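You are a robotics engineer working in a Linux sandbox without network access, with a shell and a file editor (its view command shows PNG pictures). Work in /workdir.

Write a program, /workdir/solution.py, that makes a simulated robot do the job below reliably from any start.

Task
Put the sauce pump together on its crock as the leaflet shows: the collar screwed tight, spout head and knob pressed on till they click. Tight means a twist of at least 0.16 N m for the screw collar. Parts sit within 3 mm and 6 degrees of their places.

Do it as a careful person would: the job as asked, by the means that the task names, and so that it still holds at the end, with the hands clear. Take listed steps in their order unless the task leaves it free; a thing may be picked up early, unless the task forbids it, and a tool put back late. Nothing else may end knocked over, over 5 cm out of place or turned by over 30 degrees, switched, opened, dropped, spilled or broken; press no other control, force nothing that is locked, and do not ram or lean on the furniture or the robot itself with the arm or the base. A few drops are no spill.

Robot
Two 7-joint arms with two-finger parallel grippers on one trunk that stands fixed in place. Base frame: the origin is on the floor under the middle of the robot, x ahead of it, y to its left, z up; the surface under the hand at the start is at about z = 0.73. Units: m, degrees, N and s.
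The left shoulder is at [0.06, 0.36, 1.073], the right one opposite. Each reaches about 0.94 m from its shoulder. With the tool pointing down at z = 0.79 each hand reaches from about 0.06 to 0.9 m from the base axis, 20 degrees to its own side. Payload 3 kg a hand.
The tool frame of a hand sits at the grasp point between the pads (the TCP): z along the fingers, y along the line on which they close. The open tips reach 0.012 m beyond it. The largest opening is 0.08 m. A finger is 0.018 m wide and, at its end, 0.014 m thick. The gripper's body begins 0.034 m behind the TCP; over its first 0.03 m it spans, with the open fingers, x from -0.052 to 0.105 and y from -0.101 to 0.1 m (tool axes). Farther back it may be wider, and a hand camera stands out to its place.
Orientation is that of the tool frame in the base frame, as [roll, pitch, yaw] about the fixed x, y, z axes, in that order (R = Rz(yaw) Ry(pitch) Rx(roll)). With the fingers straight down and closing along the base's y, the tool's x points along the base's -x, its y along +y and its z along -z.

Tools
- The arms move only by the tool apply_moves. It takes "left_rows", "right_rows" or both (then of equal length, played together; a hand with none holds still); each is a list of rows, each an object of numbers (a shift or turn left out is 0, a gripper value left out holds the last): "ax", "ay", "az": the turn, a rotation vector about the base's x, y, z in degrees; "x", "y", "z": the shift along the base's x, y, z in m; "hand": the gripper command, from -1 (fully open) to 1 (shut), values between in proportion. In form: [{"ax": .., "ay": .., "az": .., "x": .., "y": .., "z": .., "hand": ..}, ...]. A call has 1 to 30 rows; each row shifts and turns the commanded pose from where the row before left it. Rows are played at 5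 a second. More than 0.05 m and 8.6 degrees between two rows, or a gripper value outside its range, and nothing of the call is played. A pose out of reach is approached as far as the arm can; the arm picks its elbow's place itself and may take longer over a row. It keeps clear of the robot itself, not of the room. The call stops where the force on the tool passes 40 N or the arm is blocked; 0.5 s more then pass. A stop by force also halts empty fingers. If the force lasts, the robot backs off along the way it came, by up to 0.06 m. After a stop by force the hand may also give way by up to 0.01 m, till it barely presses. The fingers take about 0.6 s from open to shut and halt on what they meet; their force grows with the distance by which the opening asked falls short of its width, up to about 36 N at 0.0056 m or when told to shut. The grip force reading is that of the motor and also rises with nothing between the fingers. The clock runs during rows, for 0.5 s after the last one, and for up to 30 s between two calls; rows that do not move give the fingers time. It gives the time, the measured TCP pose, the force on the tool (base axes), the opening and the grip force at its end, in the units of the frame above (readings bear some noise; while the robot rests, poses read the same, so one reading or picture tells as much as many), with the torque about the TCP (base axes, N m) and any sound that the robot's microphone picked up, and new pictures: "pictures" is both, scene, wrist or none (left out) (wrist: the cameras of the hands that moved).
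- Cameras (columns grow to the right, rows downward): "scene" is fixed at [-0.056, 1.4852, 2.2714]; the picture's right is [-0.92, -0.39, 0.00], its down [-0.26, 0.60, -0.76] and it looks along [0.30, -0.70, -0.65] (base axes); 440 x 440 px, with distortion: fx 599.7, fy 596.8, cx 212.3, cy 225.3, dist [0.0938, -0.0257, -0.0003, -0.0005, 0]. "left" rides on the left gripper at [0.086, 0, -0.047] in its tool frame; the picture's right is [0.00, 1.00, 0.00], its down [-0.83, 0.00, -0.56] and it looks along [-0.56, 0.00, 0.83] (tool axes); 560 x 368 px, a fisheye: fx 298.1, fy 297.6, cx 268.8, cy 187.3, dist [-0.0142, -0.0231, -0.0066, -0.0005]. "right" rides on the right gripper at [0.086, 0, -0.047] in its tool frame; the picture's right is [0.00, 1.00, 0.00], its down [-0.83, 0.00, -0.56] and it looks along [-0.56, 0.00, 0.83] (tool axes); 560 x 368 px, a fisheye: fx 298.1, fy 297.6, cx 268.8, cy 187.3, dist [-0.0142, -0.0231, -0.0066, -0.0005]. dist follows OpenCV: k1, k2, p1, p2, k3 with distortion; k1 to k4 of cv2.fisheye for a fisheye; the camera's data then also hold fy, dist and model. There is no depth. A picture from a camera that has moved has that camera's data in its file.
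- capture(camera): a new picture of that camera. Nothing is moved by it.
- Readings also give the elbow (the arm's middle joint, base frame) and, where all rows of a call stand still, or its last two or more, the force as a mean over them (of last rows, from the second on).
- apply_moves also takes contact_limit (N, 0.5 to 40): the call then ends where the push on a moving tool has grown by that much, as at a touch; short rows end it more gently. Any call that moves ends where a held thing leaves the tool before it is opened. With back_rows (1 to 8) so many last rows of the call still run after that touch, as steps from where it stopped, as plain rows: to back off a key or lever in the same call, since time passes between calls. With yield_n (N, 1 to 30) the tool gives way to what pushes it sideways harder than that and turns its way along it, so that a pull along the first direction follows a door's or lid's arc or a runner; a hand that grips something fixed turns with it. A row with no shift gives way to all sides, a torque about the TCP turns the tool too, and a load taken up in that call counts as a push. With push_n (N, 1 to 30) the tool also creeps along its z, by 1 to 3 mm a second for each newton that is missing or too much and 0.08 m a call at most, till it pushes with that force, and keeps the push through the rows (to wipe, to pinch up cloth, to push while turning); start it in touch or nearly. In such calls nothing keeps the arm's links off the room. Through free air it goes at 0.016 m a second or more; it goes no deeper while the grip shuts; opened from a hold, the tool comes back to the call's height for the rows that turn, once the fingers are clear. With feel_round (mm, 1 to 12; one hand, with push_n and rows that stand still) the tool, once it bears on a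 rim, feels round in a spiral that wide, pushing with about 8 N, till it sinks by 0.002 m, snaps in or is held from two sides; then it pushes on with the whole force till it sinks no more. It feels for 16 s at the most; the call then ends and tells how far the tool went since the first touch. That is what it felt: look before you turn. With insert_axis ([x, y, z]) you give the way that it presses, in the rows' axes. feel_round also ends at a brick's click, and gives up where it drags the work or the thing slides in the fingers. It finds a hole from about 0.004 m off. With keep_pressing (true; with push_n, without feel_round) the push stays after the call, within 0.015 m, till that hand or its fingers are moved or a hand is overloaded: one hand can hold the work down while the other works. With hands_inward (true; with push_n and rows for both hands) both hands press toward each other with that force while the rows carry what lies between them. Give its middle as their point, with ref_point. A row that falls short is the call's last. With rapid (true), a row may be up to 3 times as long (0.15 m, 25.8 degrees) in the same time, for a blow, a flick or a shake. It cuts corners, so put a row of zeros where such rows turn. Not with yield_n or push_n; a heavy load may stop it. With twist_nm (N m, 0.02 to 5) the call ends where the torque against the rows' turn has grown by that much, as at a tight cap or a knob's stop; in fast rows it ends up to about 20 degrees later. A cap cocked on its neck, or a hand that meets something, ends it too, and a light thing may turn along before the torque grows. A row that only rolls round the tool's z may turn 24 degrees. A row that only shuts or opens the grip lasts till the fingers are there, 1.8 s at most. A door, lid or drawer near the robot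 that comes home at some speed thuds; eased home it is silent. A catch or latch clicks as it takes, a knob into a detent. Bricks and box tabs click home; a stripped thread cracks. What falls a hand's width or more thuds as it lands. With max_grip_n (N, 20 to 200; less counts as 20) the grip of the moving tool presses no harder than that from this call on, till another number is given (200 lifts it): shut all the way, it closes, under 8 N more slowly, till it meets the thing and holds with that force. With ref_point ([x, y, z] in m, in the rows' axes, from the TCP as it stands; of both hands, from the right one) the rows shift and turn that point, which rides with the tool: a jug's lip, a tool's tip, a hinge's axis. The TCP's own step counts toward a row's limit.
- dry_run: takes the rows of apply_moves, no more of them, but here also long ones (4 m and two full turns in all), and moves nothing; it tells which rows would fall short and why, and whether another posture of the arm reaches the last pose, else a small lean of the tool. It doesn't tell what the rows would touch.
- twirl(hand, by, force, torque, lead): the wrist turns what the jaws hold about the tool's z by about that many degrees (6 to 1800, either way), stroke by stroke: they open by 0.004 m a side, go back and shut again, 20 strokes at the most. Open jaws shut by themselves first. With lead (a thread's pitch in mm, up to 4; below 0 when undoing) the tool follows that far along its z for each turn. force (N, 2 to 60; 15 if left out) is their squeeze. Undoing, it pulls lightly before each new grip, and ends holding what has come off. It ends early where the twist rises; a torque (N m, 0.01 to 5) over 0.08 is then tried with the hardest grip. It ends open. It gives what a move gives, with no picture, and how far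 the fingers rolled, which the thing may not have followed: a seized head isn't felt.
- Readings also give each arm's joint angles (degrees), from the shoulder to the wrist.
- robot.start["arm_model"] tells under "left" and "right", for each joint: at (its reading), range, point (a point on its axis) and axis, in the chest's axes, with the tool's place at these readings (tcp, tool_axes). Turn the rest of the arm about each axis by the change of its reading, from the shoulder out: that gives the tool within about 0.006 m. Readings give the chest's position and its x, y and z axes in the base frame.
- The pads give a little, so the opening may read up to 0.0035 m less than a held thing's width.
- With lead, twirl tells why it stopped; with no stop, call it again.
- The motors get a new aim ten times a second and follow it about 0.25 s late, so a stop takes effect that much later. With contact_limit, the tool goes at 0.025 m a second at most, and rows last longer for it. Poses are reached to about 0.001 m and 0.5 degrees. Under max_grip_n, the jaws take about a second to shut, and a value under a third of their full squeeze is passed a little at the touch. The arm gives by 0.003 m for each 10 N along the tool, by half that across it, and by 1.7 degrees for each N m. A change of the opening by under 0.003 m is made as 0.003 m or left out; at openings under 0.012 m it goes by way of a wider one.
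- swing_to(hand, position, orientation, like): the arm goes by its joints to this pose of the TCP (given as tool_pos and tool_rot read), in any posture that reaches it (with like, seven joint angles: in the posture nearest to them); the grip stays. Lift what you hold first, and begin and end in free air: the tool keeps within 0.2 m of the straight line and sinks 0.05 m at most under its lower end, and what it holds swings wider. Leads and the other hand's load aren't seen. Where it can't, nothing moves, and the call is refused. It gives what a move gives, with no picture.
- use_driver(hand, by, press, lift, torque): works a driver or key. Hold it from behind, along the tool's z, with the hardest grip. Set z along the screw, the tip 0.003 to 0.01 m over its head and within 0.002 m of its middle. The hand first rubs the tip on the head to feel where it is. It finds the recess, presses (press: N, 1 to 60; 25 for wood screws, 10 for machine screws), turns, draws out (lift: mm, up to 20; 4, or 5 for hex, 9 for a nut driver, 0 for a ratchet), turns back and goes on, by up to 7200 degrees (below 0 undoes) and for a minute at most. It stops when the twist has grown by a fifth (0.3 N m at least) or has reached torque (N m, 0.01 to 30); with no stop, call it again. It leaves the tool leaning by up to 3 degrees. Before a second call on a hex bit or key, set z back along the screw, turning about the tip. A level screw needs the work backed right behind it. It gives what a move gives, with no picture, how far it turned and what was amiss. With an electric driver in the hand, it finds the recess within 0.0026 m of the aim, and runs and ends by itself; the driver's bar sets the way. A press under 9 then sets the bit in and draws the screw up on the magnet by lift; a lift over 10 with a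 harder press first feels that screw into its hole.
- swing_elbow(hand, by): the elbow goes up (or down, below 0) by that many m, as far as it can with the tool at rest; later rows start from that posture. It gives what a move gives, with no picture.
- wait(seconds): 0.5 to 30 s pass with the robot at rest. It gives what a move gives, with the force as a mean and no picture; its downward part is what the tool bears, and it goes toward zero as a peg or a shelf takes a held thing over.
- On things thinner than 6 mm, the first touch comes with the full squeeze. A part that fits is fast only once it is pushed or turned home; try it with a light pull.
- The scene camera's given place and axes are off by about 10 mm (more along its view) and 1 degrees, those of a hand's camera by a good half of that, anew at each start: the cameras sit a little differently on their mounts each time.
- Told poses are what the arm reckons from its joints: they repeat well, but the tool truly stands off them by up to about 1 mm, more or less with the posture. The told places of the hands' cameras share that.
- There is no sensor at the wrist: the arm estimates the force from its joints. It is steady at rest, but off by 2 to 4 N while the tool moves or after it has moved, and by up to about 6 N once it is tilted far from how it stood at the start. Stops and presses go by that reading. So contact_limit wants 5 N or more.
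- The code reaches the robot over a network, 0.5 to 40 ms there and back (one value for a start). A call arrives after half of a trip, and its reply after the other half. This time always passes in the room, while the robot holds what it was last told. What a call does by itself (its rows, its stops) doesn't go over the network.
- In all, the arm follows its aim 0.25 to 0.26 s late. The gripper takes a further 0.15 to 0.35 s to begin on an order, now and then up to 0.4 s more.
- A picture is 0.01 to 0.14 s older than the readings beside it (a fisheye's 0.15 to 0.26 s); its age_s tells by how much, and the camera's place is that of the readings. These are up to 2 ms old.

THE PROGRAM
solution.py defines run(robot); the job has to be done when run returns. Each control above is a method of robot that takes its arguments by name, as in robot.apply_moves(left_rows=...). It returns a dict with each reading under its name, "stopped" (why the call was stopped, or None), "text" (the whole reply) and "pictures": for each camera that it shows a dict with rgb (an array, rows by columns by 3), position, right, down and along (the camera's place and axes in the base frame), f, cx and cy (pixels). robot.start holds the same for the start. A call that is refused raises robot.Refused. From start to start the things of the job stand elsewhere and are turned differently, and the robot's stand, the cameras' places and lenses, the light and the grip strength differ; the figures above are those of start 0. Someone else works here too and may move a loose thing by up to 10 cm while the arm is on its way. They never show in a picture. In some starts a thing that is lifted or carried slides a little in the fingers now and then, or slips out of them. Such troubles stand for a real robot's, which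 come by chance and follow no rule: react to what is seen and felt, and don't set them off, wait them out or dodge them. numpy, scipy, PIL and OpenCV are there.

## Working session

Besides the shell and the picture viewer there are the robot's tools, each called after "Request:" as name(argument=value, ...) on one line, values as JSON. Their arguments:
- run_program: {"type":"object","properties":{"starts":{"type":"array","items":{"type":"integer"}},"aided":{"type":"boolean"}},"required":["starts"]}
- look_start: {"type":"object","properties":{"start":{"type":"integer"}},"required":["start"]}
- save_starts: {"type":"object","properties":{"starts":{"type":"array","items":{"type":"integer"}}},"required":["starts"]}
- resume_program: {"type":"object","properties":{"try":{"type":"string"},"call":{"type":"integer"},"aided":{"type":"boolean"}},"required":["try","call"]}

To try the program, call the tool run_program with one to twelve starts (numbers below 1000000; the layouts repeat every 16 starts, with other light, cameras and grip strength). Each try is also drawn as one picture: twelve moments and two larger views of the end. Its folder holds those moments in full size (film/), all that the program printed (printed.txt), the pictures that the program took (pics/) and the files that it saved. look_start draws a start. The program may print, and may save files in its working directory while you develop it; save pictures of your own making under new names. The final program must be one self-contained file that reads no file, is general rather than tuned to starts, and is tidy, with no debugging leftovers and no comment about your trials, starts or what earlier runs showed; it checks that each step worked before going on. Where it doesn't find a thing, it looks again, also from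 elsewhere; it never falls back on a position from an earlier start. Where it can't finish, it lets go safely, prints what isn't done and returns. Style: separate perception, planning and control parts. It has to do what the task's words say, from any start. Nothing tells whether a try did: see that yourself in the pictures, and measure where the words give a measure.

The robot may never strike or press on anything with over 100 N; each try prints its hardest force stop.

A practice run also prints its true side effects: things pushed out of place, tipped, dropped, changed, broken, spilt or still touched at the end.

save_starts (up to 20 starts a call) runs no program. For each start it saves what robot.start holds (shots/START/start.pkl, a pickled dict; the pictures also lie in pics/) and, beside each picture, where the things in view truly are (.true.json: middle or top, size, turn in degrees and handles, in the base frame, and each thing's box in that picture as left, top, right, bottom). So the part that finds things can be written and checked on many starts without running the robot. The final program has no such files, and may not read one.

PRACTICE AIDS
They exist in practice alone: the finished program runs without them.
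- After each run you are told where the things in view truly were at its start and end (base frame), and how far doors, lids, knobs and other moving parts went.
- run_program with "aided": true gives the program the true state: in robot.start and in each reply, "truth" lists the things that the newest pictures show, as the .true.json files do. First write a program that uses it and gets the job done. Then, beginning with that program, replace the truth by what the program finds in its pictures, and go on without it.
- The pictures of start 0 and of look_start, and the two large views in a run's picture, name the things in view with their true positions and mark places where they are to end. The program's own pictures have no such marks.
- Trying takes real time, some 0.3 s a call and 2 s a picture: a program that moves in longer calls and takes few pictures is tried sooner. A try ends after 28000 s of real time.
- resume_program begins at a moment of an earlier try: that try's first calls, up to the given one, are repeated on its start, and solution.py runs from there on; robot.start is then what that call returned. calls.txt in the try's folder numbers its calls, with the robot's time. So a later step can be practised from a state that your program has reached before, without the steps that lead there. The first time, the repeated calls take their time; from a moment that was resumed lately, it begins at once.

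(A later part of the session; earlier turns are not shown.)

```bash
cd /workdir; cat src/e_plan.py; cat src/y_dev.py
```

```text
# ======================================================================================
# Planning
# ======================================================================================

@dataclass(frozen=True)
class Step:
    """One step of the leaflet. Heights are those of the part's underside over the crock's."""
    shape: Shape
    guide: Shape    # the fitted part that it goes into or onto
    way: str        # "set", "drop", "screw" or "snap"
    entry: float    # where it comes level with the guide's top
    touch: float    # where it first bears on the pump; for a drop, the height of the finger tips
    seat: float     # where it ends
    width: float    # its width between the fingers
    tips: float     # how far over its underside the finger tips take it
    waist: float = None     # how far from its underside the fingers take it when it has fallen over


STEPS = (
    Step(LID, CROCK, "set", entry=0.105, touch=0.098, seat=0.098, width=0.040, tips=0.012),
    Step(BARREL, LID, "set", entry=0.126, touch=0.016, seat=0.016, width=0.032, tips=0.116, waist=0.091),
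    Step(BALL, BARREL, "drop", entry=0.143, touch=0.145, seat=0.019, width=0.018, tips=0.002),
    Step(SPRING, BARREL, "drop", entry=0.143, touch=0.145, seat=0.040, width=0.025, tips=0.043, waist=0.045),
    Step(PLUNGER, BARREL, "set", entry=0.143, touch=0.100, seat=0.100, width=0.012, tips=0.056, waist=0.065),
    Step(COLLAR, PLUNGER, "screw", entry=0.188, touch=0.121, seat=0.112, width=0.050, tips=0.023),
    Step(HEAD, PLUNGER, "snap", entry=0.188, touch=0.181, seat=0.176, width=0.034, tips=0.005),
    Step(KNOB, HEAD, "snap", entry=0.211, touch=0.203, seat=0.202, width=0.040, tips=0.003),
)
PIN_GRIP = replace(STEPS[-2], width=0.009, tips=0.0275)    # the spout head by its pin, to move it only
THREAD_PITCH = 0.003

SIDES = {"left": 1, "right": -1}
DOWN = np.diag([-1.0, 1.0, -1.0])
CAMERA = np.array([0.086, 0.0, -0.047])
FULL_OPENING, GRASP_SLACK, PALM_BEHIND = 0.08, 0.014, 0.034
WRIST_BACK, WRIST_ASIDE, UPPER_ARM, FOREARM, ARM_RADIUS = 0.207, 0.088, 0.327, 0.392, 0.056
ROLL_RANGE = (-192.0, 102.0)
TILTS = (0, 5, -5, 10, -10, 15, -13, -16, 20, 25, 30, 40)
RAISING_TILTS, STEEPEST = (40, 35, 45), 58    # a fallen part is taken at a slant and set up at the opposite one
HAND_BOXES = (((-0.021, 0.021), (-0.102, 0.102), (-0.070, -0.034)),     # body
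              ((-0.026, 0.026), (-0.102, 0.102), (-0.112, -0.070)),
              ((-0.032, 0.032), (-0.090, 0.090), (-0.160, -0.112)),     # flange
              ((0.070, 0.112), (-0.016, 0.016), (-0.083, -0.034)),      # camera
              ((0.030, 0.070), (-0.008, 0.008), (-0.110, -0.060)),
              ((-0.055, -0.021), (-0.018, 0.018), (-0.112, -0.040)))    # cable


@dataclass(frozen=True)
class Pose:
    """A tool pose with a level closing axis. Yaw isn't wrapped; a tilt over zero raises the camera."""
    pos: np.ndarray
    yaw: float = 0.0
    tilt: float = 0.0

    @property
    def rot(self):
        return turn("ZY", [self.yaw, self.tilt]) @ DOWN

    def shifted(self, shift):
        return replace(self, pos=self.pos + shift)

    def at_height(self, z):
        return self.shifted((z - self.pos[2]) * UP)

    def toward(self, goal, step=0.04):
        """Evenly spaced poses up to a goal, each within a row of the last."""
        shift, yaw, tilt = goal.pos - self.pos, goal.yaw - self.yaw, goal.tilt - self.tilt
        count = int(max(np.linalg.norm(shift) / step, np.hypot(yaw, tilt) / 7.5)) + 1
        return [Pose(self.pos + share * shift, self.yaw + share * yaw, self.tilt + share * tilt)
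                for share in np.arange(1, count + 1) / count]

    def carrying(self, held):
        """Where a body is that has the given pose in the tool frame."""
        return Body(held.shape, self.pos + self.rot @ held.pos, self.rot @ held.rot)


def in_tool(body, pos, rot):
    return Body(body.shape, (body.pos - pos) @ rot, rot.T @ body.rot)


def box_points(boxes, spacing):
    """Points on the faces of boxes."""
    points = []
    for box in boxes:
        sides = [np.linspace(a, b, 2 + int(abs(b - a) / spacing)) for a, b in box]
        grid = np.stack(np.meshgrid(*sides, indexing="ij"), -1)
        outer = np.ones(grid.shape[:3], bool)
        outer[1:-1, 1:-1, 1:-1] = False
        points.append(grid[outer])
    return np.concatenate(points)


PALM, OPEN_FINGERS = box_points(HAND_BOXES, 0.011), box_points(finger_boxes(FULL_OPENING), 1.0)


def shoulder(side):
    return np.array([0.06, 0.36 * SIDES[side], 1.073])


def wrist_roll(side, pose):
    """About the angle that the arm's last joint has at this pose."""
    return SIDES[side] * (pose.yaw - heading(pose.pos - WRIST_BACK * pose.rot[:, 2] - shoulder(side)))


def yaw_for_roll(side, pos, roll):
    return heading(pos - shoulder(side)) + SIDES[side] * roll


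def wrist_centre(side, pose):
    axis = pose.rot[:, 2]
    wrist = pose.pos - WRIST_BACK * axis
    back = shoulder(side) - wrist
    return wrist + WRIST_ASIDE * unit(back - axis * np.dot(back, axis))


def spare_reach(side, pose):
    return UPPER_ARM + FOREARM - np.linalg.norm(wrist_centre(side, pose) - shoulder(side))


def arm_balls(side, pose):
    """Middles of the balls that cover the wrist and the forearm, which bulges toward the other arm."""
    wrist = wrist_centre(side, pose)
    span = min(np.linalg.norm(wrist - shoulder(side)), UPPER_ARM + FOREARM)
    along = unit(wrist - shoulder(side))
    left = unit(np.cross(UP, along))
    ahead = (span ** 2 + UPPER_ARM ** 2 - FOREARM ** 2) / (2 * span)
    elbow = shoulder(side) + ahead * along + np.sqrt(max(UPPER_ARM ** 2 - ahead ** 2, 0.0)) * np.cross(along, left)
    bulge = -0.085 * SIDES[side] * left
    corners = [pose.pos - 0.14 * pose.rot[:, 2], pose.pos - WRIST_BACK * pose.rot[:, 2], wrist, wrist + bulge,
               (wrist + elbow + bulge) / 2, elbow]
    return np.vstack([np.linspace(a, b, 6) for a, b in zip(corners, corners[1:])])


def tip_drop(tilt):
    """How far the finger tips reach below the middle of the pads."""
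    return 0.007 * np.cos(np.radians(tilt)) + 0.009 * abs(np.sin(np.radians(tilt)))


def grasp_pose(step, body, yaw, tilt):
    """The tool pose that takes a part. One that lies sets the yaw, give or take half turns."""
    if body.lies:
        pose = Pose(body.at(step.waist), yaw + wrap(2 * (body.heading - yaw)) / 2, tilt)
        pose = pose.at_height(max(pose.pos[2], TABLE + 0.0015 + tip_drop(tilt)))
    else:
        pose = Pose(body.at(step.tips + tip_drop(tilt)), yaw, tilt)
    return pose.shifted(-pose.rot @ PAD_MIDDLE)


def headroom(body, grasp):
    """How far over a grasp the tool is when the finger tips are level with the part's top."""
    return body.top - grasp.pos[2] + PAD_MIDDLE[2] + tip_drop(grasp.tilt)


def upright_tilt(held):
    """The tilt of the tool that brings a held part upright."""
    axis = DOWN @ held.axis
    return float(-np.degrees(np.arctan2(axis[0], axis[2])))


def holding_pose(held, goal, yaw):
    """The tool pose with this yaw that holds a part at a goal's place and lean."""
    upright = upright_tilt(held)
    pose = Pose(goal.pos, yaw, upright - np.copysign(goal.lean, upright))
    return pose.shifted(-pose.rot @ held.pos)


def release_height(step, held):
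    """How high over the crock's underside the held part's is when it is let go or first bears."""
    if step.way != "drop":
        return step.touch
    pose = Pose(held.pos, 0.0, upright_tilt(held))
    return step.touch + (pose.rot @ (held.pos - PAD_MIDDLE))[2] + tip_drop(pose.tilt)


@dataclass
class Transfer:
    """How to take a part and where to bring it: onto the pump, or to a better spot on the table."""
    grip: Step
    side: str
    grasp: Pose
    place: Pose
    cost: float
    spot: Body = None


def cheapest(transfers):
    return min(filter(None, transfers), key=lambda transfer: transfer.cost, default=None)


class Planner:
    """Chooses arms and tool poses by a cost that counts tilt, narrow gaps and a stretched arm."""
    AWKWARD, ASKEW = 60, 15

    def __init__(self, scene):
        self.scene = scene
        self.shunned = []   # (side, pose, extra cost) of poses that turned out badly

    # ---- reach and room

    def travel_height(self, pose, held=None):
        """The height at which the tool and what it holds pass over everything."""
        tallest = max([TABLE + BARREL.height] + [body.top for body in self.scene.bodies()])
        points = [PALM, OPEN_FINGERS] + ([held.surface()] if held else [])
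        return tallest + 0.025 - (np.vstack(points) @ pose.rot[2]).min()

    def over(self, pose, held=None):
        return pose.at_height(max(pose.pos[2], self.travel_height(pose, held)))

    def route(self, side, start, goal, held):
        """Poses on the way between two, clear over everything and drawn in where the arm would be too short."""
        poses = [self.over(pose, held) for pose in start.toward(goal, 0.036)[:-1]]
        inward = [unit((shoulder(side) - pose.pos) * [1, 1, 0]) for pose in poses]
        return [pose.shifted(1.2 * max(0.01 - spare_reach(side, pose), 0.0) * way) for pose, way in zip(poses, inward)]

    def strain(self, side, pose, height):
        """The cost of reaching a pose and the place over it at the given height."""
        spare = min(spare_reach(side, pose), spare_reach(side, pose.at_height(height)))
        roll = wrist_roll(side, pose)
        if (spare < 0.005 or not ROLL_RANGE[0] <= roll <= ROLL_RANGE[1] or abs(pose.tilt) > STEEPEST
                or SIDES[side] * pose.pos[1] < -0.25):
            return np.inf
        shun = sum(cost for arm, bad, cost in self.shunned if arm == side and abs(pose.tilt - bad.tilt) < 4
                   and abs(pose.yaw - bad.yaw) < 12 and np.hypot(*(pose.pos - bad.pos)[:2]) < 0.02)
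        return 25000 * max(0.035 - spare, 0.0) ** 2 + 0.02 * abs(roll + 30) + shun

    def crowding(self, side, pose, grip, solids, part):
        """The cost of the hand's and the arm's nearness to the solids, the table, the clutter and the part."""
        def fingers(opening, spacing):
            return pose.pos + box_points(finger_boxes(opening), spacing) @ pose.rot.T

        palm, own = pose.pos + PALM @ pose.rot.T, columns([] if part.lies else [part])
        hand = np.vstack([palm, fingers(grip.width + GRASP_SLACK, 0.005)])
        near = solids[np.hypot(*(solids[:, :2] - pose.pos[:2]).T) < solids[:, 2] + 0.2]
        room = min(gap(hand, near).min(), gap(arm_balls(side, pose), solids).min() - ARM_RADIUS,
                   palm[:, 2].min() - TABLE, gap(palm, own).min() + 0.005)
        if part.shape.spout and grip is not PIN_GRIP:
            jaws = np.vstack([fingers(grip.width - 0.002, 0.003), fingers(grip.width + GRASP_SLACK, 0.003)])
            room = min(room, 2 * gap(jaws, own[np.hypot(*(own[:, :2] - part.pos[:2]).T) > 0.01]).min())
        if room < 0.003:
            return np.inf
        edge, depth = self.scene.clutter.nearness(hand)
        return 2e5 * max(0.016 - room, 0.0) ** 2 + min(2e5 * max(0.012 - edge, 0.0) ** 2, 100) + 1000 * depth

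    # ---- grasping and placing

    def grasps(self, grip, body, favoured, tilts=TILTS):
        """Ways to take a part that are in reach and clear, as (cost, side, pose), tilt by tilt."""
        solids = columns(self.scene.bodies(without=body.shape))
        for tilt in tilts:
            height, found = self.travel_height(Pose(body.pos, 0.0, tilt)) + grip.tips, []
            for side, roll in itertools.product(SIDES, np.arange(ROLL_RANGE[0] + 2, ROLL_RANGE[1], 140 if body.lies else 3)):
                pose = grasp_pose(grip, body, yaw_for_roll(side, body.pos, roll), tilt)
                cost = self.strain(side, pose, height)
                if np.isfinite(cost):
                    cost += self.crowding(side, pose, grip, solids, body) + abs(tilt - tilts[0]) + 4 * (side != favoured)
                    found.append((cost, side, pose))
            yield sorted((grasp for grasp in found if np.isfinite(grasp[0])), key=itemgetter(0))

    def placing(self, side, grip, held, goal, askew=np.inf):
        """The best pose to hold a part at a goal, with its cost; missing the goal's heading costs as given."""
        solids = columns(self.scene.bodies(without=held.shape))
        solids = solids[(np.hypot(*(solids[:, :2] - goal.pos[:2]).T) > 0.006) | (solids[:, 2] > goal.shape.radius + 0.02)]
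        yaws = [(yaw_for_roll(side, goal.pos, roll), 0.0) for roll in np.arange(ROLL_RANGE[0] + 10, ROLL_RANGE[1], 15)]
        if held.shape.spout or goal.lies:
            aligned = wrap(goal.heading - holding_pose(held, goal, 0.0).carrying(held).heading)
            yaws = [(aligned + turns, 0.0) for turns in (-360, 0, 360)] + [(yaw, askew) for yaw, _ in yaws]
        poses = [(holding_pose(held, goal, yaw), extra) for yaw, extra in yaws]
        height, best = self.travel_height(poses[0][0], held), (np.inf, None)
        for cost, pose in sorted(((self.strain(side, pose, height) + extra, pose) for pose, extra in poses), key=itemgetter(0)):
            if cost < best[0]:
                best = min(best, (cost + self.crowding(side, pose, grip, solids, pose.carrying(held)), pose), key=itemgetter(0))
        return best

    def fitting_goal(self, step, held):
        """Where on the pump the held part is to be let go or to bear."""
        pos = self.scene.fitted(step.guide).pos * [1, 1, 0] + (TABLE + release_height(step, held)) * UP
        return Body(step.shape, pos, turn("z", self.scene.label))

    def fitting(self, side, step, held):
        """The best pose to hold a part on the pump, with its cost. A spout can be turned afterwards."""
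        return self.placing(side, step, held, self.fitting_goal(step, held), self.ASKEW)

    def direct(self, step, body, favoured):
        """The best way to bring a part onto the pump in one grasp, or None."""
        if body.lies and step.touch + step.waist < step.entry + 0.015:
            return None
        best, placings, tilts = None, {}, RAISING_TILTS if body.lies else TILTS
        for tilt, grasps in zip(tilts, self.grasps(step, body, favoured, tilts)):
            for cost, side, pose in grasps:
                if best and cost >= best.cost:
                    break
                key = (side, pose.tilt, pose.yaw if step.shape.spout or body.lies else 0)
                if key not in placings:
                    placings[key] = self.fitting(side, step, in_tool(body, pose.pos, pose.rot))
                more, place = placings[key]
                best = cheapest([best, place and Transfer(step, side, pose, place, cost + more)])
            if best and best.cost <= abs(tilt - tilts[0]) + 5:
                break
        return best

    def free_spots(self, shape, lying=False):
        """Roomy places on the table near the middle of the work area, the best first."""
        spots, solids = table_grid(((0.50, 0.76), (-0.24, 0.25)), 0.02).reshape(-1, 3), columns(self.scene.bodies(without=shape))
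        room = np.minimum(gap(spots, solids), self.scene.clutter.lookup(self.scene.clutter.room, spots))
        merit = np.minimum(room, 0.11) - 0.15 * np.hypot(spots[:, 0] - 0.6, spots[:, 1])
        for i in np.argsort(-merit)[:32:2]:
            for degrees in (180, 150, -150) if lying else range(0, 360, 45) if shape.spout else [0]:
                spot = on_table(shape, spots[i], degrees, lying)
                foot = spot.surface()
                if min(gap(foot, solids).min(), self.scene.clutter.lookup(self.scene.clutter.room, foot).min()) > 0.025:
                    yield spot

    def setting_aside(self, side, grip, held):
        """A free spot for the held part and the pose that puts it there, or None."""
        for lying in (False, True) if held.shape.fallen else [False]:
            options = [(*self.placing(side, grip, held, spot), spot) for spot in itertools.islice(self.free_spots(held.shape, lying), 16)]
            _, place, spot = min(options, key=itemgetter(0), default=(np.inf, None, None))
            if place:
                return spot, place
        return None

    def foresee(self, step):
        """A planner for the scene as it will be at a later step."""
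        later = copy.copy(self)
        scene = later.scene = copy.copy(self.scene)
        scene.pump, scene.loose = list(scene.pump), dict(scene.loose)
        for earlier in STEPS[:STEPS.index(step)]:
            if scene.loose.pop(earlier.shape, None):
                scene.pump.append(Body(earlier.shape, scene.pump[0].pos + earlier.seat * UP, turn("z", scene.label)))
        return later

    def by_way_of_table(self, step, favoured, lying=False):
        """The best way to move a part now to a spot from where it can go on in its turn, or None."""
        body, later, best = self.scene.loose[step.shape], self.foresee(step), None
        tilts = RAISING_TILTS if body.lies and not lying else TILTS[:5] if lying else TILTS
        grasps = [(cost + 15 * (grip is PIN_GRIP), grip, side, pose)
                  for grip in ([step, PIN_GRIP] if step.shape.spout else [step])
                  for found in self.grasps(grip, body, favoured, tilts) for cost, side, pose in found[:3]]
        grasps = sorted(grasps, key=itemgetter(0))[:6]
        for spot in itertools.islice(self.free_spots(step.shape, lying), 12) if grasps else ():
            later.scene.loose[step.shape] = spot
            onward = later.direct(step, spot, favoured) or lying and later.by_way_of_table(step, favoured)
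            for cost, grip, side, pose in grasps if onward else ():
                more, place = self.placing(side, grip, in_tool(body, pose.pos, pose.rot), spot)
                best = cheapest([best, place and Transfer(grip, side, pose, place, cost + more + onward.cost + 15, spot)])
            if best and best.cost < grasps[0][0] + self.AWKWARD * (1.0 if lying else 0.65):
                break
        return best

    def transfer(self, step, favoured, relay=True):
        """The way to get a part onto the pump in its turn: directly, or first to a better spot. None if there is none."""
        body = self.scene.loose[step.shape]
        best = self.foresee(step).direct(step, body, favoured)
        for lying in (False, True) if body.lies else [False]:
            if not best or relay and best.cost > self.AWKWARD:
                best = cheapest([best, self.by_way_of_table(step, favoured, lying)])
        return best

    # ---- working on the pump

    def turning(self, step, twist, favoured):
        """A grasp on the pump's top part, as (side, pose, twist), with as much of the twist as the wrist allows."""
        body = self.scene.fitted(step.shape)
        for share in (1.0, 0.5, 0.25):
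            for _, side, pose in itertools.chain.from_iterable(self.grasps(step, body, favoured)):
                on_the_way = pose.toward(grasp_pose(step, body, pose.yaw + share * twist, pose.tilt))
                if all(np.isfinite(self.strain(side, later, self.travel_height(pose))) for later in on_the_way):
                    return side, pose, share * twist
        return None

    def screwing(self):
        """The arm that best reaches the collar from straight above, or None."""
        collar = self.scene.fitted(COLLAR)
        poses = {side: Pose(collar.at(0.04), yaw_for_roll(side, collar.pos, -30)) for side in SIDES}
        costs = {side: self.strain(side, pose, self.travel_height(pose)) for side, pose in poses.items()}
        side = min(costs, key=costs.get)
        return side if np.isfinite(costs[side]) else None

    def looking(self, point, azimuths, sides, distance, tilts):
        """The arm and pose to look at a point from about one of the given azimuths and a distance, or None."""
        options, heights = [], {tilt: self.travel_height(Pose(point, 0.0, tilt)) for tilt in tilts}
        for side, azimuth, swerve, tilt, nearer in itertools.product(
                sides, azimuths, (0, 20, -20, 45, -45, 90, -90, 135, -135), tilts, (0.0, min(distance, 0.04))):
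            yaw = yaw_for_roll(side, point, -45)
            pose = Pose(point, yaw + wrap(azimuth + swerve - 180 - yaw), tilt)
            pose = pose.shifted(-pose.rot @ CAMERA - (distance - nearer) * turn("z", pose.yaw)[:, 0])
            pose = pose.at_height(max(heights[tilt], point[2] + 0.04))
            cost = self.strain(side, pose, pose.pos[2]) + abs(swerve) / 2 + abs(tilt) + 200 * nearer
            if np.isfinite(cost):
                depth = self.scene.clutter.nearness(pose.pos + PALM @ pose.rot.T)[1]
                options.append((cost + 1000 * depth + 12 * (side != sides[0]), side, pose))
        return min(options, key=itemgetter(0))[1:] if options else None


import pickle, time
TRUTH, LOG, LAST, FIRST = {}, [], {}, {}
TRUE_NAMES = {'sauce crock': CROCK, 'crock lid': LID, 'pump barrel': BARREL, 'valve ball': BALL, 'pump spring': SPRING, 'pump plunger': PLUNGER, 'screw collar': COLLAR, 'spout head': HEAD, 'push knob': KNOB}
def trace(*a):
    with open('trace.txt', 'a') as f: print(*a, file=f)
class recorded:
    def __init__(s, robot):
        s.robot, s.start, s.n, s.Refused = robot, robot.start, 0, robot.Refused
        s.note(robot.start)
    def note(s, r):
        names = [t['name'] for t in r.get('truth') or []]
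        for t in r.get('truth') or []:
            if t['name'] in TRUE_NAMES:
                sh = TRUE_NAMES[t['name']]
                TRUTH[sh] = t; FIRST.setdefault(sh, t)
            if names.count(t['name']) > 1 or t['name'] in ('tier spacer', 'leaflet'): continue
            p = LAST.get(t['name'])
            if p and np.hypot(*np.subtract(p['centre'], t['centre'])[:2]) > 0.004 and abs(t['foot_top_z'][0] - TABLE) < .003 and abs(p['foot_top_z'][0] - TABLE) < .003:
                trace('   MOVED', t['name'], p['centre'], '->', t['centre'], 'yaw', p['yaw'], t['yaw'], 'call', s.n, 'tcps', r['left_tool_pos'], r['right_tool_pos'])
            LAST[t['name']] = t
        with open('truths.pkl', 'ab') as f:
            pickle.dump((s.n, {k: v for k, v in r.items() if k not in ('pictures', 'arm_model')}), f)
        return r
    def __getattr__(s, name):
        def call(**k):
            r = getattr(s.robot, name)(**k); s.n += 1
            for l in r['text'].split('\n'):
                if not l.startswith(('time_s', 'left_', 'right_', 'chest')) and 'joints allow' not in l and 'changed by as much' not in l and 'picture' not in l and l.strip():
                    trace(f'   >> call {s.n} t={r.get("time_s")}', l[:160])
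            LOG.append(s.n)
            return s.note(r)
        return call
def note_view(arm):
    with open('views.pkl', 'ab') as f:
        pickle.dump(dict(call=len(LOG), arm=arm.side, pic=arm.reply['pictures'][arm.side], pos=arm.pos, rot=arm.rot, width=arm.opening, truth=arm.reply.get('truth'),
                         mount=dict(arm.mount.__dict__), held=arm.held and (arm.held.shape.name, arm.held.pos, arm.held.rot)), f)
def truth_label():
    return TRUTH and wrap(TRUTH[CROCK]['yaw'] - 90)
def true_yaws():
    return [TRUTH[s]['yaw'] if s in TRUTH else 0 for s in (COLLAR, LID, CROCK)]
def compare(tag, body):
    t = TRUTH.get(body.shape)
    if t is None:
        return trace('  ', tag, body.shape.name[:6], body.pos.round(4), f'lean {body.lean:.0f}', f'#{len(LOG)}')
    p = np.array([*t['centre'][:2], t['foot_top_z'][0]]); extra = ''; q = body.middle; q[2] = body.pos[2]
    if body.lies: p, q = np.array(t['centre']), body.middle
    if body.shape.spout:
        p -= 0.0325 * turn('z', t['yaw'] - 90)[:, 0]; extra = f"spin {wrap(heading(body.rot[:, 0]) - t['yaw'] + 90):.1f}"
    if t['tilt']: extra += f" TILT {t['tilt']}"
    trace('  ', tag, body.shape.name[:6], 'err', ((q - p) * 1000).round(1), extra, f'#{len(LOG)}')
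def show_truth():
    for sh, t in TRUTH.items():
        f = FIRST.get(sh)
        if f and (f['centre'] != t['centre'] or t['tilt']): trace('   TRUTH', sh.name, f['centre'], '->', t['centre'], 'tilt', t['tilt'], 'yaw', t['yaw'])
LASTBORE, ODD = [], []
```

```bash
cd /workdir; sed -n 1,300p src/f_ctrl.py
```

```text
# ======================================================================================
# Control
# ======================================================================================

class Setback(Exception):
    """Something went otherwise than planned, perhaps on the way to a pose."""

    def __init__(self, reason, pose=None):
        super().__init__(reason)
        self.pose = pose


class Moved(Setback):
    """A thing isn't where it was."""


def as_rows(steps):
    return [dict(zip(("x", "y", "z", "ax", "ay", "az"), map(float, step))) for step in steps]


def hand_command(opening):
    return 1 - 2 * min(opening, FULL_OPENING) / FULL_OPENING


class Arm:
    """One arm with its gripper and wrist camera."""

    def __init__(self, robot, side):
        self.robot, self.side, self.mount = robot, side, Mount()
        self.held = None    # the part between the fingers, in the tool frame
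        self.grip, self.held_width, self.held_looks = None, 0.0, None
        self.sounds = []
        self.read(robot.start)

    def read(self, reply):
        def get(name):
            return np.array(reply[f"{self.side}_{name}"])

        self.pos, self.rot = get("tool_pos"), Rotation.from_euler("xyz", get("tool_rot"), degrees=True).as_matrix()
        self.force, self.torque, self.opening = get("force"), get("ft_torque"), float(get("grip_width"))
        self.roll, self.reply = get("joint angles")[6], reply
        self.sounds += [line for line in reply.get("text", "").splitlines() if line.startswith("heard")]

    @property
    def pose(self):
        level, about = self.rot @ DOWN, yaw_for_roll(self.side, self.pos, self.roll)
        tilt = np.degrees(np.arctan2(-level[2, 0], level[2, 2]))
        return Pose(self.pos, about + wrap(heading(level[:, 1]) - 90 - about), tilt)

    @property
    def load(self):
        """Where the held part is, or None."""
        return self.held and Body(self.held.shape, self.pos + self.rot @ self.held.pos, self.rot @ self.held.rot)

    @property
    def clicked(self):
        return any("snap" in line or "click" in line for line in self.sounds)

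    def steps_through(self, poses):
        """The shifts and turns that lead from the present pose through the given ones."""
        return np.array([np.r_[b.pos - a.pos, Rotation.from_matrix(b.rot @ a.rot.T).as_rotvec(degrees=True)]
                         for a, b in zip([self] + poses, poses)])

    def reaches(self, poses):
        """Asks the robot whether the arm could go through at most thirty poses."""
        reply = self.robot.dry_run(**{f"{self.side}_rows": as_rows(self.steps_through(poses))})
        return "fall short" not in reply["text"]

    def play(self, rows, **options):
        """Plays rows; tells whether they all ran. Raises if the held part is lost on the way."""
        for start in range(0, len(rows), 30):
            self.read(self.robot.apply_moves(**{f"{self.side}_rows": rows[start:start + 30]}, **options))
            if self.held and (self.opening < self.held_width - 0.005 or "left the tool" in str(self.reply["stopped"])):
                trace("SLIP", self.load.pos, self.opening, self.held_width)  # DEV
                name, self.held = self.held.shape.name, None
                raise Setback(f"the {name} slipped out of the fingers")
            if self.reply["stopped"]:
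                return False
        return True

    def move(self, goal, step=0.04, via=(), opening=None, **options):
        """Goes to a pose, straight or by way of others; tells whether nothing stopped it."""
        corners = [self.pose, *via, goal]
        steps = self.steps_through([pose for a, b in zip(corners, corners[1:]) for pose in a.toward(b, step)])
        counts = 1 + (np.linalg.norm(steps[:, 3:], axis=1) / 8.5).astype(int)
        rows = as_rows(np.repeat(steps / counts[:, None], counts, axis=0))
        if opening is not None and not self.held:
            rows[0]["hand"] = hand_command(opening)
        return self.play(rows, **options)

    def go(self, goal, step=0.04, via=(), **options):
        """Goes to a pose through what should be free air."""
        for attempt in range(3):
            if not self.move(goal, step, () if attempt else via, **options):
                raise Setback(f"the {self.side} arm was stopped: {self.reply['stopped']}", goal)
            if np.linalg.norm(self.pos - goal.pos) < 0.003 and abs(self.pose.yaw - goal.yaw) < 2:
                return
        raise Setback(f"the {self.side} arm doesn't reach {goal.pos.round(3)}", goal)

    def rest(self, rows=2, **options):
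        self.play([{"x": 0.0}] * rows, **options)

    def shut(self, width):
        """Closes the fingers on something that should be this wide."""
        self.play([{"hand": 1.0}])
        if abs(self.opening - width + 0.001) > 0.0035:
            raise Setback(f"the fingers closed to {self.opening:.4f} m instead of {width} m")

    def open(self, opening):
        self.held = None
        self.play([{"hand": hand_command(opening)}])

    def hold(self, body, grip):
        """Notes that the fingers have closed on a part, and how it looks there."""
        self.held, self.grip, self.held_width = in_tool(body, self.pos, self.rot), grip, self.opening
        self.held_looks = portrait(body, self.look())

    def look(self):
        self.rest(pictures="wrist")
        note_view(self)  # DEV
        return View(self.reply["pictures"][self.side], self.mount, self.pos, self.rot, self.opening, self.load)

    def snap(self, depth):
        """Presses down, at most so deep, till something clicks, then eases the push; tells whether it clicked."""
        rest, start, pressed = self.force, self.pos[2], 0.0
        while not self.clicked and pressed < 0.018 and start - self.pos[2] < depth:
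            push = self.force - rest
            if push[2] > 30 or np.hypot(*push[:2]) > 12:
                break
            self.play([{"z": -0.001}])
            pressed += 0.001
        trace("  snap", self.sounds, round(pressed, 3), round(start - self.pos[2], 4), round(depth, 4), rest, self.force)  # DEV
        self.play([{"z": float(pressed - (start - self.pos[2])) / 4}] * 4)
        return self.clicked

    def stroke(self, free, most):
        """Turns the gripped collar clockwise, pressing so that the lid doesn't turn along: briskly for the
        free angle, then feeling the twist. Gives the angle turned and whether the collar came tight."""
        press = {"push_n": 22, "keep_pressing": True}
        turned, twists, tight = 7.5 * int(np.clip(free, 0, most) / 7.5), [], False
        self.rest(5, **press)
        self.play([{"az": -7.5}] * round(turned / 7.5), **press)
        yaws = [true_yaws()]  # DEV
        while turned + 6 <= most and not tight:
            self.play([{"az": -6.0}], **press)
            yaws.append(true_yaws())  # DEV
            turned += 6
            twists.append(self.torque[2])
            tight = sum(twists[-8:]) / 8 > 0.26 or sum(twists[-16:]) / 16 > 0.20
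        trace("  stroke", round(free), turned, tight, self.pos[2], " ".join(f"{t * 100:.0f}" for t in twists))  # DEV
        trace("    yaws collar, lid, crock", *(" ".join(f"{a:.0f}" for a in row) + " |" for row in wrap(np.diff(yaws, axis=0).T)))  # DEV
        self.rest(5, push_n=1, keep_pressing=True)
        return turned, tight


class Job:
    """Carries out the leaflet's steps, checking each, and starts a step anew after a setback."""
    STATIONS = ((0.52, 0.24, 0, 10), (0.72, 0.14, 0, 0), (0.66, 0.26, -90, 0),
                (0.76, 0.24, -150, 0), (0.52, 0.0, 0, 10), (0.66, 0.02, 80, 0))
    RETAKES = ((0.0, 0.0, 0, WORK_AREA), (-0.04, 0.04, 20, WORK_AREA), (-0.06, 0.14, -20, WIDE_AREA))
    PROBES = np.array([(0, 0), (0, 0), (1, 0), (-1, 0), (0, 1), (0, -1), (2, 0), (-2, 0)]) * 0.0013
    OVERHEAD = 1.0
    TRIES = 5

    def __init__(self, robot):
        self.arms = {side: Arm(robot, side) for side in SIDES}
        self.arm = self.arms["right"]
        self.scene = Scene()
        self.planner = Planner(self.scene)
        self.todo = list(STEPS)
        self.relayed, self.placed, self.snapped = set(), set(), set()
        self.handled = None     # the part last touched, which may have fallen over
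        self.offered = False    # whether the present step's part has been over the pump
        self.bore = None        # the inside of the barrel before a part is dropped in

    # ---- getting about

    def rise(self, least=0.0):
        pose = self.arm.pose
        height = max(self.planner.travel_height(pose, self.arm.held), least)
        if pose.pos[2] < height - 0.003:
            self.arm.move(pose.at_height(min(pose.pos[2] + 0.02, height)), step=0.01)
            self.arm.move(pose.at_height(height))

    def travel(self, goal, opening=None):
        """Brings the tool over a pose, clear of everything on the way."""
        self.rise()
        arm = self.arm
        goal = self.planner.over(goal, arm.held)
        arm.go(goal, via=self.planner.route(arm.side, arm.pose, goal, arm.held), opening=opening)

    def park(self):
        self.rise(self.OVERHEAD - 0.02)
        self.travel(Pose(np.array([0.38, 0.48 * SIDES[self.arm.side], 1.08])), FULL_OPENING)

    def use(self, side):
        if side != self.arm.side:
            self.park()
            self.arm = self.arms[side]
        return self.arm

    @property
    def holder(self):
        return next((arm for arm in self.arms.values() if arm.held), None)

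    # ---- looking

    def look_at(self, point, azimuths, distance=CAMERA[0], tilts=(0, 15, -15), sides=None):
        sides = sides or sorted(SIDES, key=lambda side: side != self.arm.side)
        way = self.planner.looking(point, azimuths, sides, distance, tilts)
        if way is None:
            raise Setback(f"no camera gets a view of {point.round(3)}")
        self.use(way[0])
        self.travel(way[1], FULL_OPENING)
        return self.arm.look()

    def overview(self, ahead, aside, swerve):
        """Pictures of the whole table from both cameras."""
        views = []
        for side in sorted(SIDES, key=lambda side: side == self.arm.side):
            self.use(side)
            for x, y, yaw, tilt in self.STATIONS:
                station = np.array([x + ahead, SIDES[side] * (y + aside), self.OVERHEAD])
                self.travel(Pose(station, SIDES[side] * (yaw + swerve), tilt), FULL_OPENING)
                views.append(self.arm.look())
        return views

    def survey(self):
        """Finds the pump and the parts still to be fitted, looking again from other places if one is missing."""
        for *offsets, area in self.RETAKES:
            views, held = self.overview(*offsets), self.holder and self.holder.held.shape
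            if self.offered and not held and self.scene.find_pump(views) > PRESENT:
                self.confirm(self.todo[0])
            shapes = [step.shape for step in self.todo if step not in self.placed and step.shape is not held]
            complete = self.scene.take_stock(views, shapes, area, self.handled)
            for body in self.scene.bodies(): compare("survey", body)  # DEV
            if complete:
                self.offered = False
                return
        missing = [shape for shape in shapes if shape not in self.scene.loose] + [CROCK]
        raise Setback(f"the {missing[0].name} is nowhere to be seen")

    def check_loose(self, shape, views):
        """Measures a loose part in the newest picture, and in all of them if they agree."""
        before, others = self.scene.loose[shape], self.scene.bodies(without=shape)
        score, body = measure_resting(before, views[-1:], others)
        compare(f"rest {score:.2f}", body)  # DEV
        if score < PRESENT - 0.05:
            raise Moved(f"the {shape.name} isn't where it was")
        if len(views) > 1 and np.linalg.norm(body.pos - before.pos) < 0.004:
            body = measure_resting(body, views, others)[1]
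            compare(f"  both", body)  # DEV
        self.scene.loose[shape] = body.shifted((before.pos - body.pos) * UP)
        return self.scene.loose[shape]

    def check_pump(self, view):
        score = self.scene.measure_pump([view])
        compare(f"pump {score:.2f}", self.scene.pump[-1])  # DEV
        if score < PRESENT:
            raise Moved("the crock isn't where it was")

    def check_held(self, view, doubt=0.001):
        """Measures the held part and takes that over if its underside or its lean has changed beyond doubt."""
        arm = self.arm
        score, body = measure_held(arm.load, arm.held_looks, view)
        held = in_tool(body, arm.pos, arm.rot)
        slid, swung = held.pos - arm.held.pos, upright_tilt(held) - upright_tilt(arm.held)
        compare(f"  held {score:.2f} d {(slid * 1000).round(1)} swing {swung:.1f} nominal", arm.load)  # DEV
        if score > PRESENT - 0.05 and (abs(slid[0]) > doubt or abs(slid[2]) > 1.5 * doubt or abs(swung) > 1500 * doubt):
            arm.held = held
            compare("  ADOPTED", arm.load)  # DEV

    def read_label(self):
        """Looks at the crock's label from both sides and measures its heading; gives the pictures."""
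        views = []
        for aside in (35, -35, 125, -125):
            views.append(self.look_at(self.scene.pump[0].pos, [self.scene.label + aside], 0.18))
            self.check_pump(views[-1])
            label, clarity = find_label(self.scene.pump[0], views, self.scene.loose.values())
            trace("  label", label, round(clarity, 2), truth_label())  # DEV
            if len(views) > 1 and clarity > 0.4:
                self.scene.label = label
                return views
        raise Setback("the crock's label can't be made out")

    def peer(self):
        """A picture straight down the barrel, taken from the same place each time."""
        barrel = self.scene.fitted(BARREL)
        sides = sorted(SIDES, key=lambda side: -SIDES[side] * barrel.pos[1])
        view = self.look_at(barrel.at(BARREL.height), range(0, 360, 45), 0.0, [18], sides)
        self.check_pump(view)
        LASTBORE.append(bore_picture(self.scene.fitted(BARREL), view))  # DEV
        return bore_picture(self.scene.fitted(BARREL), view)

    def shows_in_bore(self):
        """Tells whether the inside of the barrel looks otherwise than before a part was dropped in."""
        change = bore_change(self.bore, self.peer())
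        trace("  bore change", round(change, 3))  # DEV
```

```bash
cd /workdir; sed -n 300,600p src/f_ctrl.py
```

```text
        trace("  bore change", round(change, 3))  # DEV
        return change > 0.09

    def shows_on_pump(self, step):
        """Looks from up to three sides whether the step's part sits on the pump, and if so adds it to the scene."""
        height = TABLE + (step.touch if step.way == "screw" else step.seat)
        body = Body(step.shape, self.scene.fitted(step.guide).pos * [1, 1, 0] + height * UP, turn("z", self.scene.label))
        top, azimuth, views = body.at(step.shape.height), self.arm.pose.yaw + 180, []
        self.rise(top[2] + 0.04)
        for aside in (0, 120, -120):
            views.append(self.look_at(top, [azimuth + aside]))
            if self.scene.note_fitted(body, views, 0.003 + (step.touch - step.seat) * (step.way == "snap")):
                return True
        return False

    def confirm(self, step):
        """Tells whether the step's part has come to its place, and notes that."""
        if self.shows_in_bore() if step.way == "drop" else self.shows_on_pump(step):
            self.placed.add(step)
            self.offered, self.handled = False, None
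        return step in self.placed

    # ---- taking and putting down

    def bears_out(self, transfer):
        """Asks the robot whether the arm reaches along a transfer; a pose that it doesn't is shunned from now on."""
        arm, planner, body = self.use(transfer.side), self.planner, self.scene.loose[transfer.grip.shape]
        start, poses, held = planner.over(arm.pose), [], None
        for goal in (transfer.grasp, transfer.place):
            way = planner.route(arm.side, start, planner.over(goal, held), held)
            poses += [start, *way[::1 + len(way) // 10], planner.over(goal, held), goal]
            if not arm.reaches(poses):
                trace("  UNREACHED", goal)  # DEV
                planner.shunned.append((arm.side, goal, np.inf))
                return False
            held = in_tool(body, goal.pos, goal.rot)
            start = planner.over(goal, held)
        return True

    def lower_around(self, grip, body, yaw, tilt):
        """Lowers the open fingers around a part and closes them."""
        grasp = grasp_pose(grip, body, yaw, tilt)
        for height in (headroom(body, grasp) + 0.006, 0.004, 0.0):
            self.arm.go(grasp.shifted(height * UP), step=0.004, contact_limit=9)
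        self.arm.shut(grip.width)
        trace("  grip", self.arm.opening, (self.arm.pos - grasp.pos).round(4) * 1000)  # DEV

    def take(self, transfer):
        """Measures a part from two sides, grasps it and lifts it."""
        grip, shape, yaw, tilt = transfer.grip, transfer.grip.shape, transfer.grasp.yaw, transfer.grasp.tilt
        trace("TAKE", shape.name, transfer.side, round(yaw), tilt, round(transfer.cost), transfer.spot and transfer.spot.pos)  # DEV
        arm = self.use(transfer.side)
        views = [self.look_at(self.scene.loose[shape].middle, (yaw + 90, yaw - 90), 0.10, sides=[arm.side])]
        body = self.check_loose(shape, views)
        grasp = grasp_pose(grip, body, yaw, tilt)
        self.travel(grasp, grip.width + GRASP_SLACK)
        arm.go(grasp.shifted((headroom(body, grasp) + 0.025) * UP), step=0.015)
        views.append(arm.look())
        body, self.handled = self.check_loose(shape, views), shape
        self.lower_around(grip, body, yaw, tilt)
        across = arm.rot[:, 1]
        del self.scene.loose[shape]
        arm.hold(body.shifted(across * np.dot(arm.pos - body.middle, across)), grip)
        self.rise()

    def put_down(self, spot, place):
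        """Sets the held part down on a free spot of the table."""
        arm = self.arm
        self.travel(place)
        self.check_held(arm.look())
        pose = holding_pose(arm.held, spot, place.yaw)
        arm.go(pose.shifted(0.025 * UP), step=0.02)
        arm.move(pose.shifted(-0.003 * UP), step=0.002, contact_limit=7)
        self.scene.loose[spot.shape] = spot
        arm.open(arm.grip.width + GRASP_SLACK)
        self.rise()

    def set_aside(self):
        arm = self.use(self.holder.side)
        way = self.planner.setting_aside(arm.side, arm.grip, arm.held)
        if way is None:
            raise Setback(f"there is no free spot for the {arm.held.shape.name}")
        self.put_down(*way)

    def bring_into_reach(self, step):
        """Moves a part over the table till it can well go onto the pump; gives the way to do that, or None."""
        for _ in range(12):
            transfer = self.planner.transfer(step, self.arm.side, relay=step not in self.relayed)
            if transfer is None or not transfer.spot and (step is not self.todo[0] or self.bears_out(transfer)):
                return transfer
            if transfer.spot and self.bears_out(transfer):
                self.take(transfer)
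                self.put_down(transfer.spot, transfer.place)
                self.relayed.add(step)
        return None

    def fetch(self, step):
        """Takes the step's part. Awkward parts are moved first, while the pump is still low."""
        for later in self.todo[1:] if step.shape is PLUNGER else ():
            self.bring_into_reach(later)
        transfer = self.bring_into_reach(step)
        if transfer is None:
            raise Setback(f"there is no clear way to take the {step.shape.name}")
        self.take(transfer)

    # ---- fitting

    def over_pump(self, step, yaw, height, offset=(0.0, 0.0)):
        """The tool pose that holds the part over its guide, with its underside at this height."""
        goal = self.planner.fitting_goal(step, self.arm.held)
        goal = goal.shifted(turn("z", yaw) @ [*offset, TABLE + height - goal.pos[2]])
        return holding_pose(self.arm.held, goal, yaw)

    def sight(self, doubt=0.001):
        view = self.arm.look()
        self.check_held(view, doubt)
        self.check_pump(view)

    def insert(self, step):
        """Lowers the held part into or onto the pump, probing round about if it catches on a rim, and lets go."""
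        arm = self.use(self.holder.side)
        _, place = self.planner.fitting(arm.side, step, arm.held)
        if place is None:
            raise Setback(f"the {arm.side} arm can't bring the {step.shape.name} onto the pump")
        self.travel(place)
        self.offered = True
        self.sight()
        for attempt, offset in enumerate(self.PROBES):
            arm.go(self.over_pump(step, place.yaw, step.entry + 0.012), step=0.01)
            self.sight(0.0 if attempt else 0.001)
            arm.sounds.clear()
            for height in (0.006, 0.002):
                arm.move(self.over_pump(step, place.yaw, step.entry + height, offset), step=0.003, contact_limit=8)
            depth = release_height(step, arm.held)
            goal = self.over_pump(step, place.yaw, depth - (0.0 if step.way == "drop" else 0.003), offset)
            trace("  aim", ((arm.pos - goal.pos) * 1000).round(1))  # DEV
            if arm.pos[2] - goal.pos[2] < 0.02 or arm.move(goal.shifted(0.012 * UP), step=0.004, contact_limit=8):
                arm.move(goal, step=0.002, contact_limit=8)
            height = arm.load.pos[2] - TABLE
            trace("  short", round((height - depth) * 1000, 1), arm.force, bool(arm.reply["stopped"]))  # DEV
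            compare("  at", arm.load)  # DEV
            if height < depth + 0.003 and (step.way != "snap" or arm.snap(height - step.seat + 0.004)):
                self.snapped.add(step)
                arm.open(step.width + 0.010)
                return
            arm.move(arm.pose.at_height(self.over_pump(step, place.yaw, step.entry + 0.012).pos[2]), step=0.01)
        raise Setback(f"the {step.shape.name} doesn't go onto the {step.guide.name}")

    def adjust(self, step, twist):
        """Grips the pump's top part, presses it home if it hasn't clicked yet, and turns it."""
        way = self.planner.turning(step, twist, self.arm.side)
        if way is None:
            raise Setback(f"no arm reaches the {step.shape.name} on the pump")
        side, grasp, twist = way
        trace("ADJUST", step.shape.name, side, grasp, twist)  # DEV
        arm = self.use(side)
        self.travel(grasp, step.width + GRASP_SLACK)
        self.check_pump(arm.look())
        body = self.scene.fitted(step.shape)
        self.lower_around(step, body, grasp.yaw, grasp.tilt)
        if step not in self.snapped:
            arm.sounds.clear()
            if not arm.snap(step.touch - step.seat + 0.004):
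                raise Setback(f"the {step.shape.name} doesn't click")
            self.snapped.add(step)
        start = arm.pose
        for share in np.linspace(0, 1, 2 + int(abs(twist) / 45))[1:]:
            arm.move(grasp_pose(step, body, start.yaw + share * twist, start.tilt).at_height(start.pos[2]))
        arm.open(step.width + 0.010)
        self.rise()

    def align_spout(self, step):
        """Sees to it that the step's part has clicked and that the spout points over the label."""
        for _ in range(5):
            views, head = self.read_label(), self.scene.fitted(HEAD)
            views.append(self.look_at(head.at(0.05), (self.scene.label + 60, self.scene.label - 60)))
            twist = wrap(self.scene.label - self.scene.measure_spout(views))
            compare(f"  twist {twist:.1f}", self.scene.fitted(HEAD))  # DEV
            if abs(twist) < 2.5 and step in self.snapped:
                return
            self.adjust(step, twist)
        raise Setback("the spout doesn't stay over the label")

    def screw(self, step):
        """Screws the collar down stroke by stroke, till it sits on its seat and feels tight."""
        side = self.planner.screwing()
        if side is None:
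            raise Setback("no arm reaches the collar from above")
        arm, opening, grip_height, tight = self.use(side), step.width + GRASP_SLACK, None, False
        for _ in range(12):
            centre = self.scene.fitted(COLLAR).pos
            yaw = max(yaw_for_roll(side, centre, roll) for roll in (-150, 90))
            self.travel(Pose(centre, arm.pose.yaw if tight else yaw), opening)
            collar = self.follow_collar()
            left = collar.pos[2] - TABLE - step.seat
            if tight and left < 0.0015:
                return
            self.travel(Pose(collar.pos, yaw), opening)
            palm_on_rod = Pose(collar.pos, yaw).at_height(TABLE + step.entry - PALM_BEHIND)
            arm.go(palm_on_rod.shifted(0.02 * UP), step=0.015)
            arm.go(palm_on_rod.shifted(0.008 * UP), step=0.004)
            if grip_height is None:
                arm.move(palm_on_rod.shifted(-0.004 * UP), step=0.001, contact_limit=6)
                grip_height = arm.pos[2] + 0.002
            arm.move(palm_on_rod.at_height(grip_height), step=0.002)
            arm.shut(step.width)
            turned, tight = arm.stroke(360 * (left - 0.0003) / THREAD_PITCH, 240)
            collar.pos[2] = max(collar.pos[2] - THREAD_PITCH * turned / 360, TABLE + step.seat)
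            arm.open(opening)
        raise Setback("the collar doesn't come tight")

    def follow_collar(self):
        """Measures the pump anew. The collar's height is reckoned from its turns unless the picture says otherwise."""
        view = self.arm.look()
        self.check_pump(view)
        collar, (height, score) = self.scene.fitted(COLLAR), self.scene.measure_height([view])
        compare(f"  collar {score:.2f} reckoned {(collar.pos[2] - TABLE - 0.112) * 1000:.1f} seen {(height - TABLE - 0.112) * 1000:.1f}", collar)  # DEV
        if score > PRESENT and abs(height - collar.pos[2]) > 0.0016:
            collar.pos[2] = height
        return collar

    # ---- the whole job

    def carry_out(self, step):
        if step not in self.placed:
            if not self.holder:
                if step.shape is HEAD:
                    self.read_label()
                if step.way == "drop":
                    self.bore = self.peer()
                    if step.shape is SPRING: trace("  bore same", round(bore_change(LASTBORE[-2], self.bore), 3))  # DEV
                self.snapped.discard(step)
                self.fetch(step)
            self.insert(step)
            if not self.confirm(step):
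                raise Setback(f"the {step.shape.name} doesn't show on the pump")
        if step.way == "screw":
            self.screw(step)
        elif step.way == "snap":
            self.align_spout(step)

    def recover(self, setback):
        """Gets clear and takes stock anew. A held part goes back onto the table unless only the scene changed."""
        if getattr(setback, "pose", None):
            self.planner.shunned.append((self.arm.side, setback.pose, 40))
        if not self.arm.held:
            self.arm.open(self.arm.opening + 0.010)
        self.rise(self.OVERHEAD - 0.02)
        self.survey()
        if self.holder and not (isinstance(setback, Moved) and self.holder.grip is self.todo[0]):
            self.set_aside()

    def let_go(self):
        """Leaves a held part on a free spot or, failing that, on whatever is below it."""
        if self.holder and self.attempt(self.set_aside) and self.holder:
            arm = self.use(self.holder.side)
            arm.move(arm.pose.at_height(TABLE + 0.015), step=0.004, contact_limit=8)
        self.arm.open(self.arm.opening + 0.010)

    def attempt(self, action, *arguments):
        """Runs an action; gives what went wrong, if anything."""
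        try:
            action(*arguments)
        except (Setback, self.arm.robot.Refused) as setback:
            print("Setback:", setback)
            trace("SETBACK", setback)  # DEV
            self.arm.robot.capture(camera="scene"); self.arm.robot.capture(camera=self.arm.side); show_truth()  # DEV
            return setback
        return None

    def run(self):
        """Does the steps in order and gets the hands clear; gives the steps that aren't done."""
        setback, setbacks = None, 0
        while self.todo and setbacks < self.TRIES:
            if setback or not self.scene.pump:
                setback = self.attempt(self.recover, setback)
            setback = setback or self.attempt(self.carry_out, self.todo[0])
            setbacks = setbacks + 1 if setback else 0
            if not setback:
                self.todo.pop(0)
        self.attempt(self.let_go)
        self.attempt(self.park)
        return self.todo


def run(robot):
    robot = recorded(robot)  # DEV
    left = Job(robot).run()
    print("Not done: " + ", ".join(step.shape.name for step in left) if left else "The pump is put together.")
```

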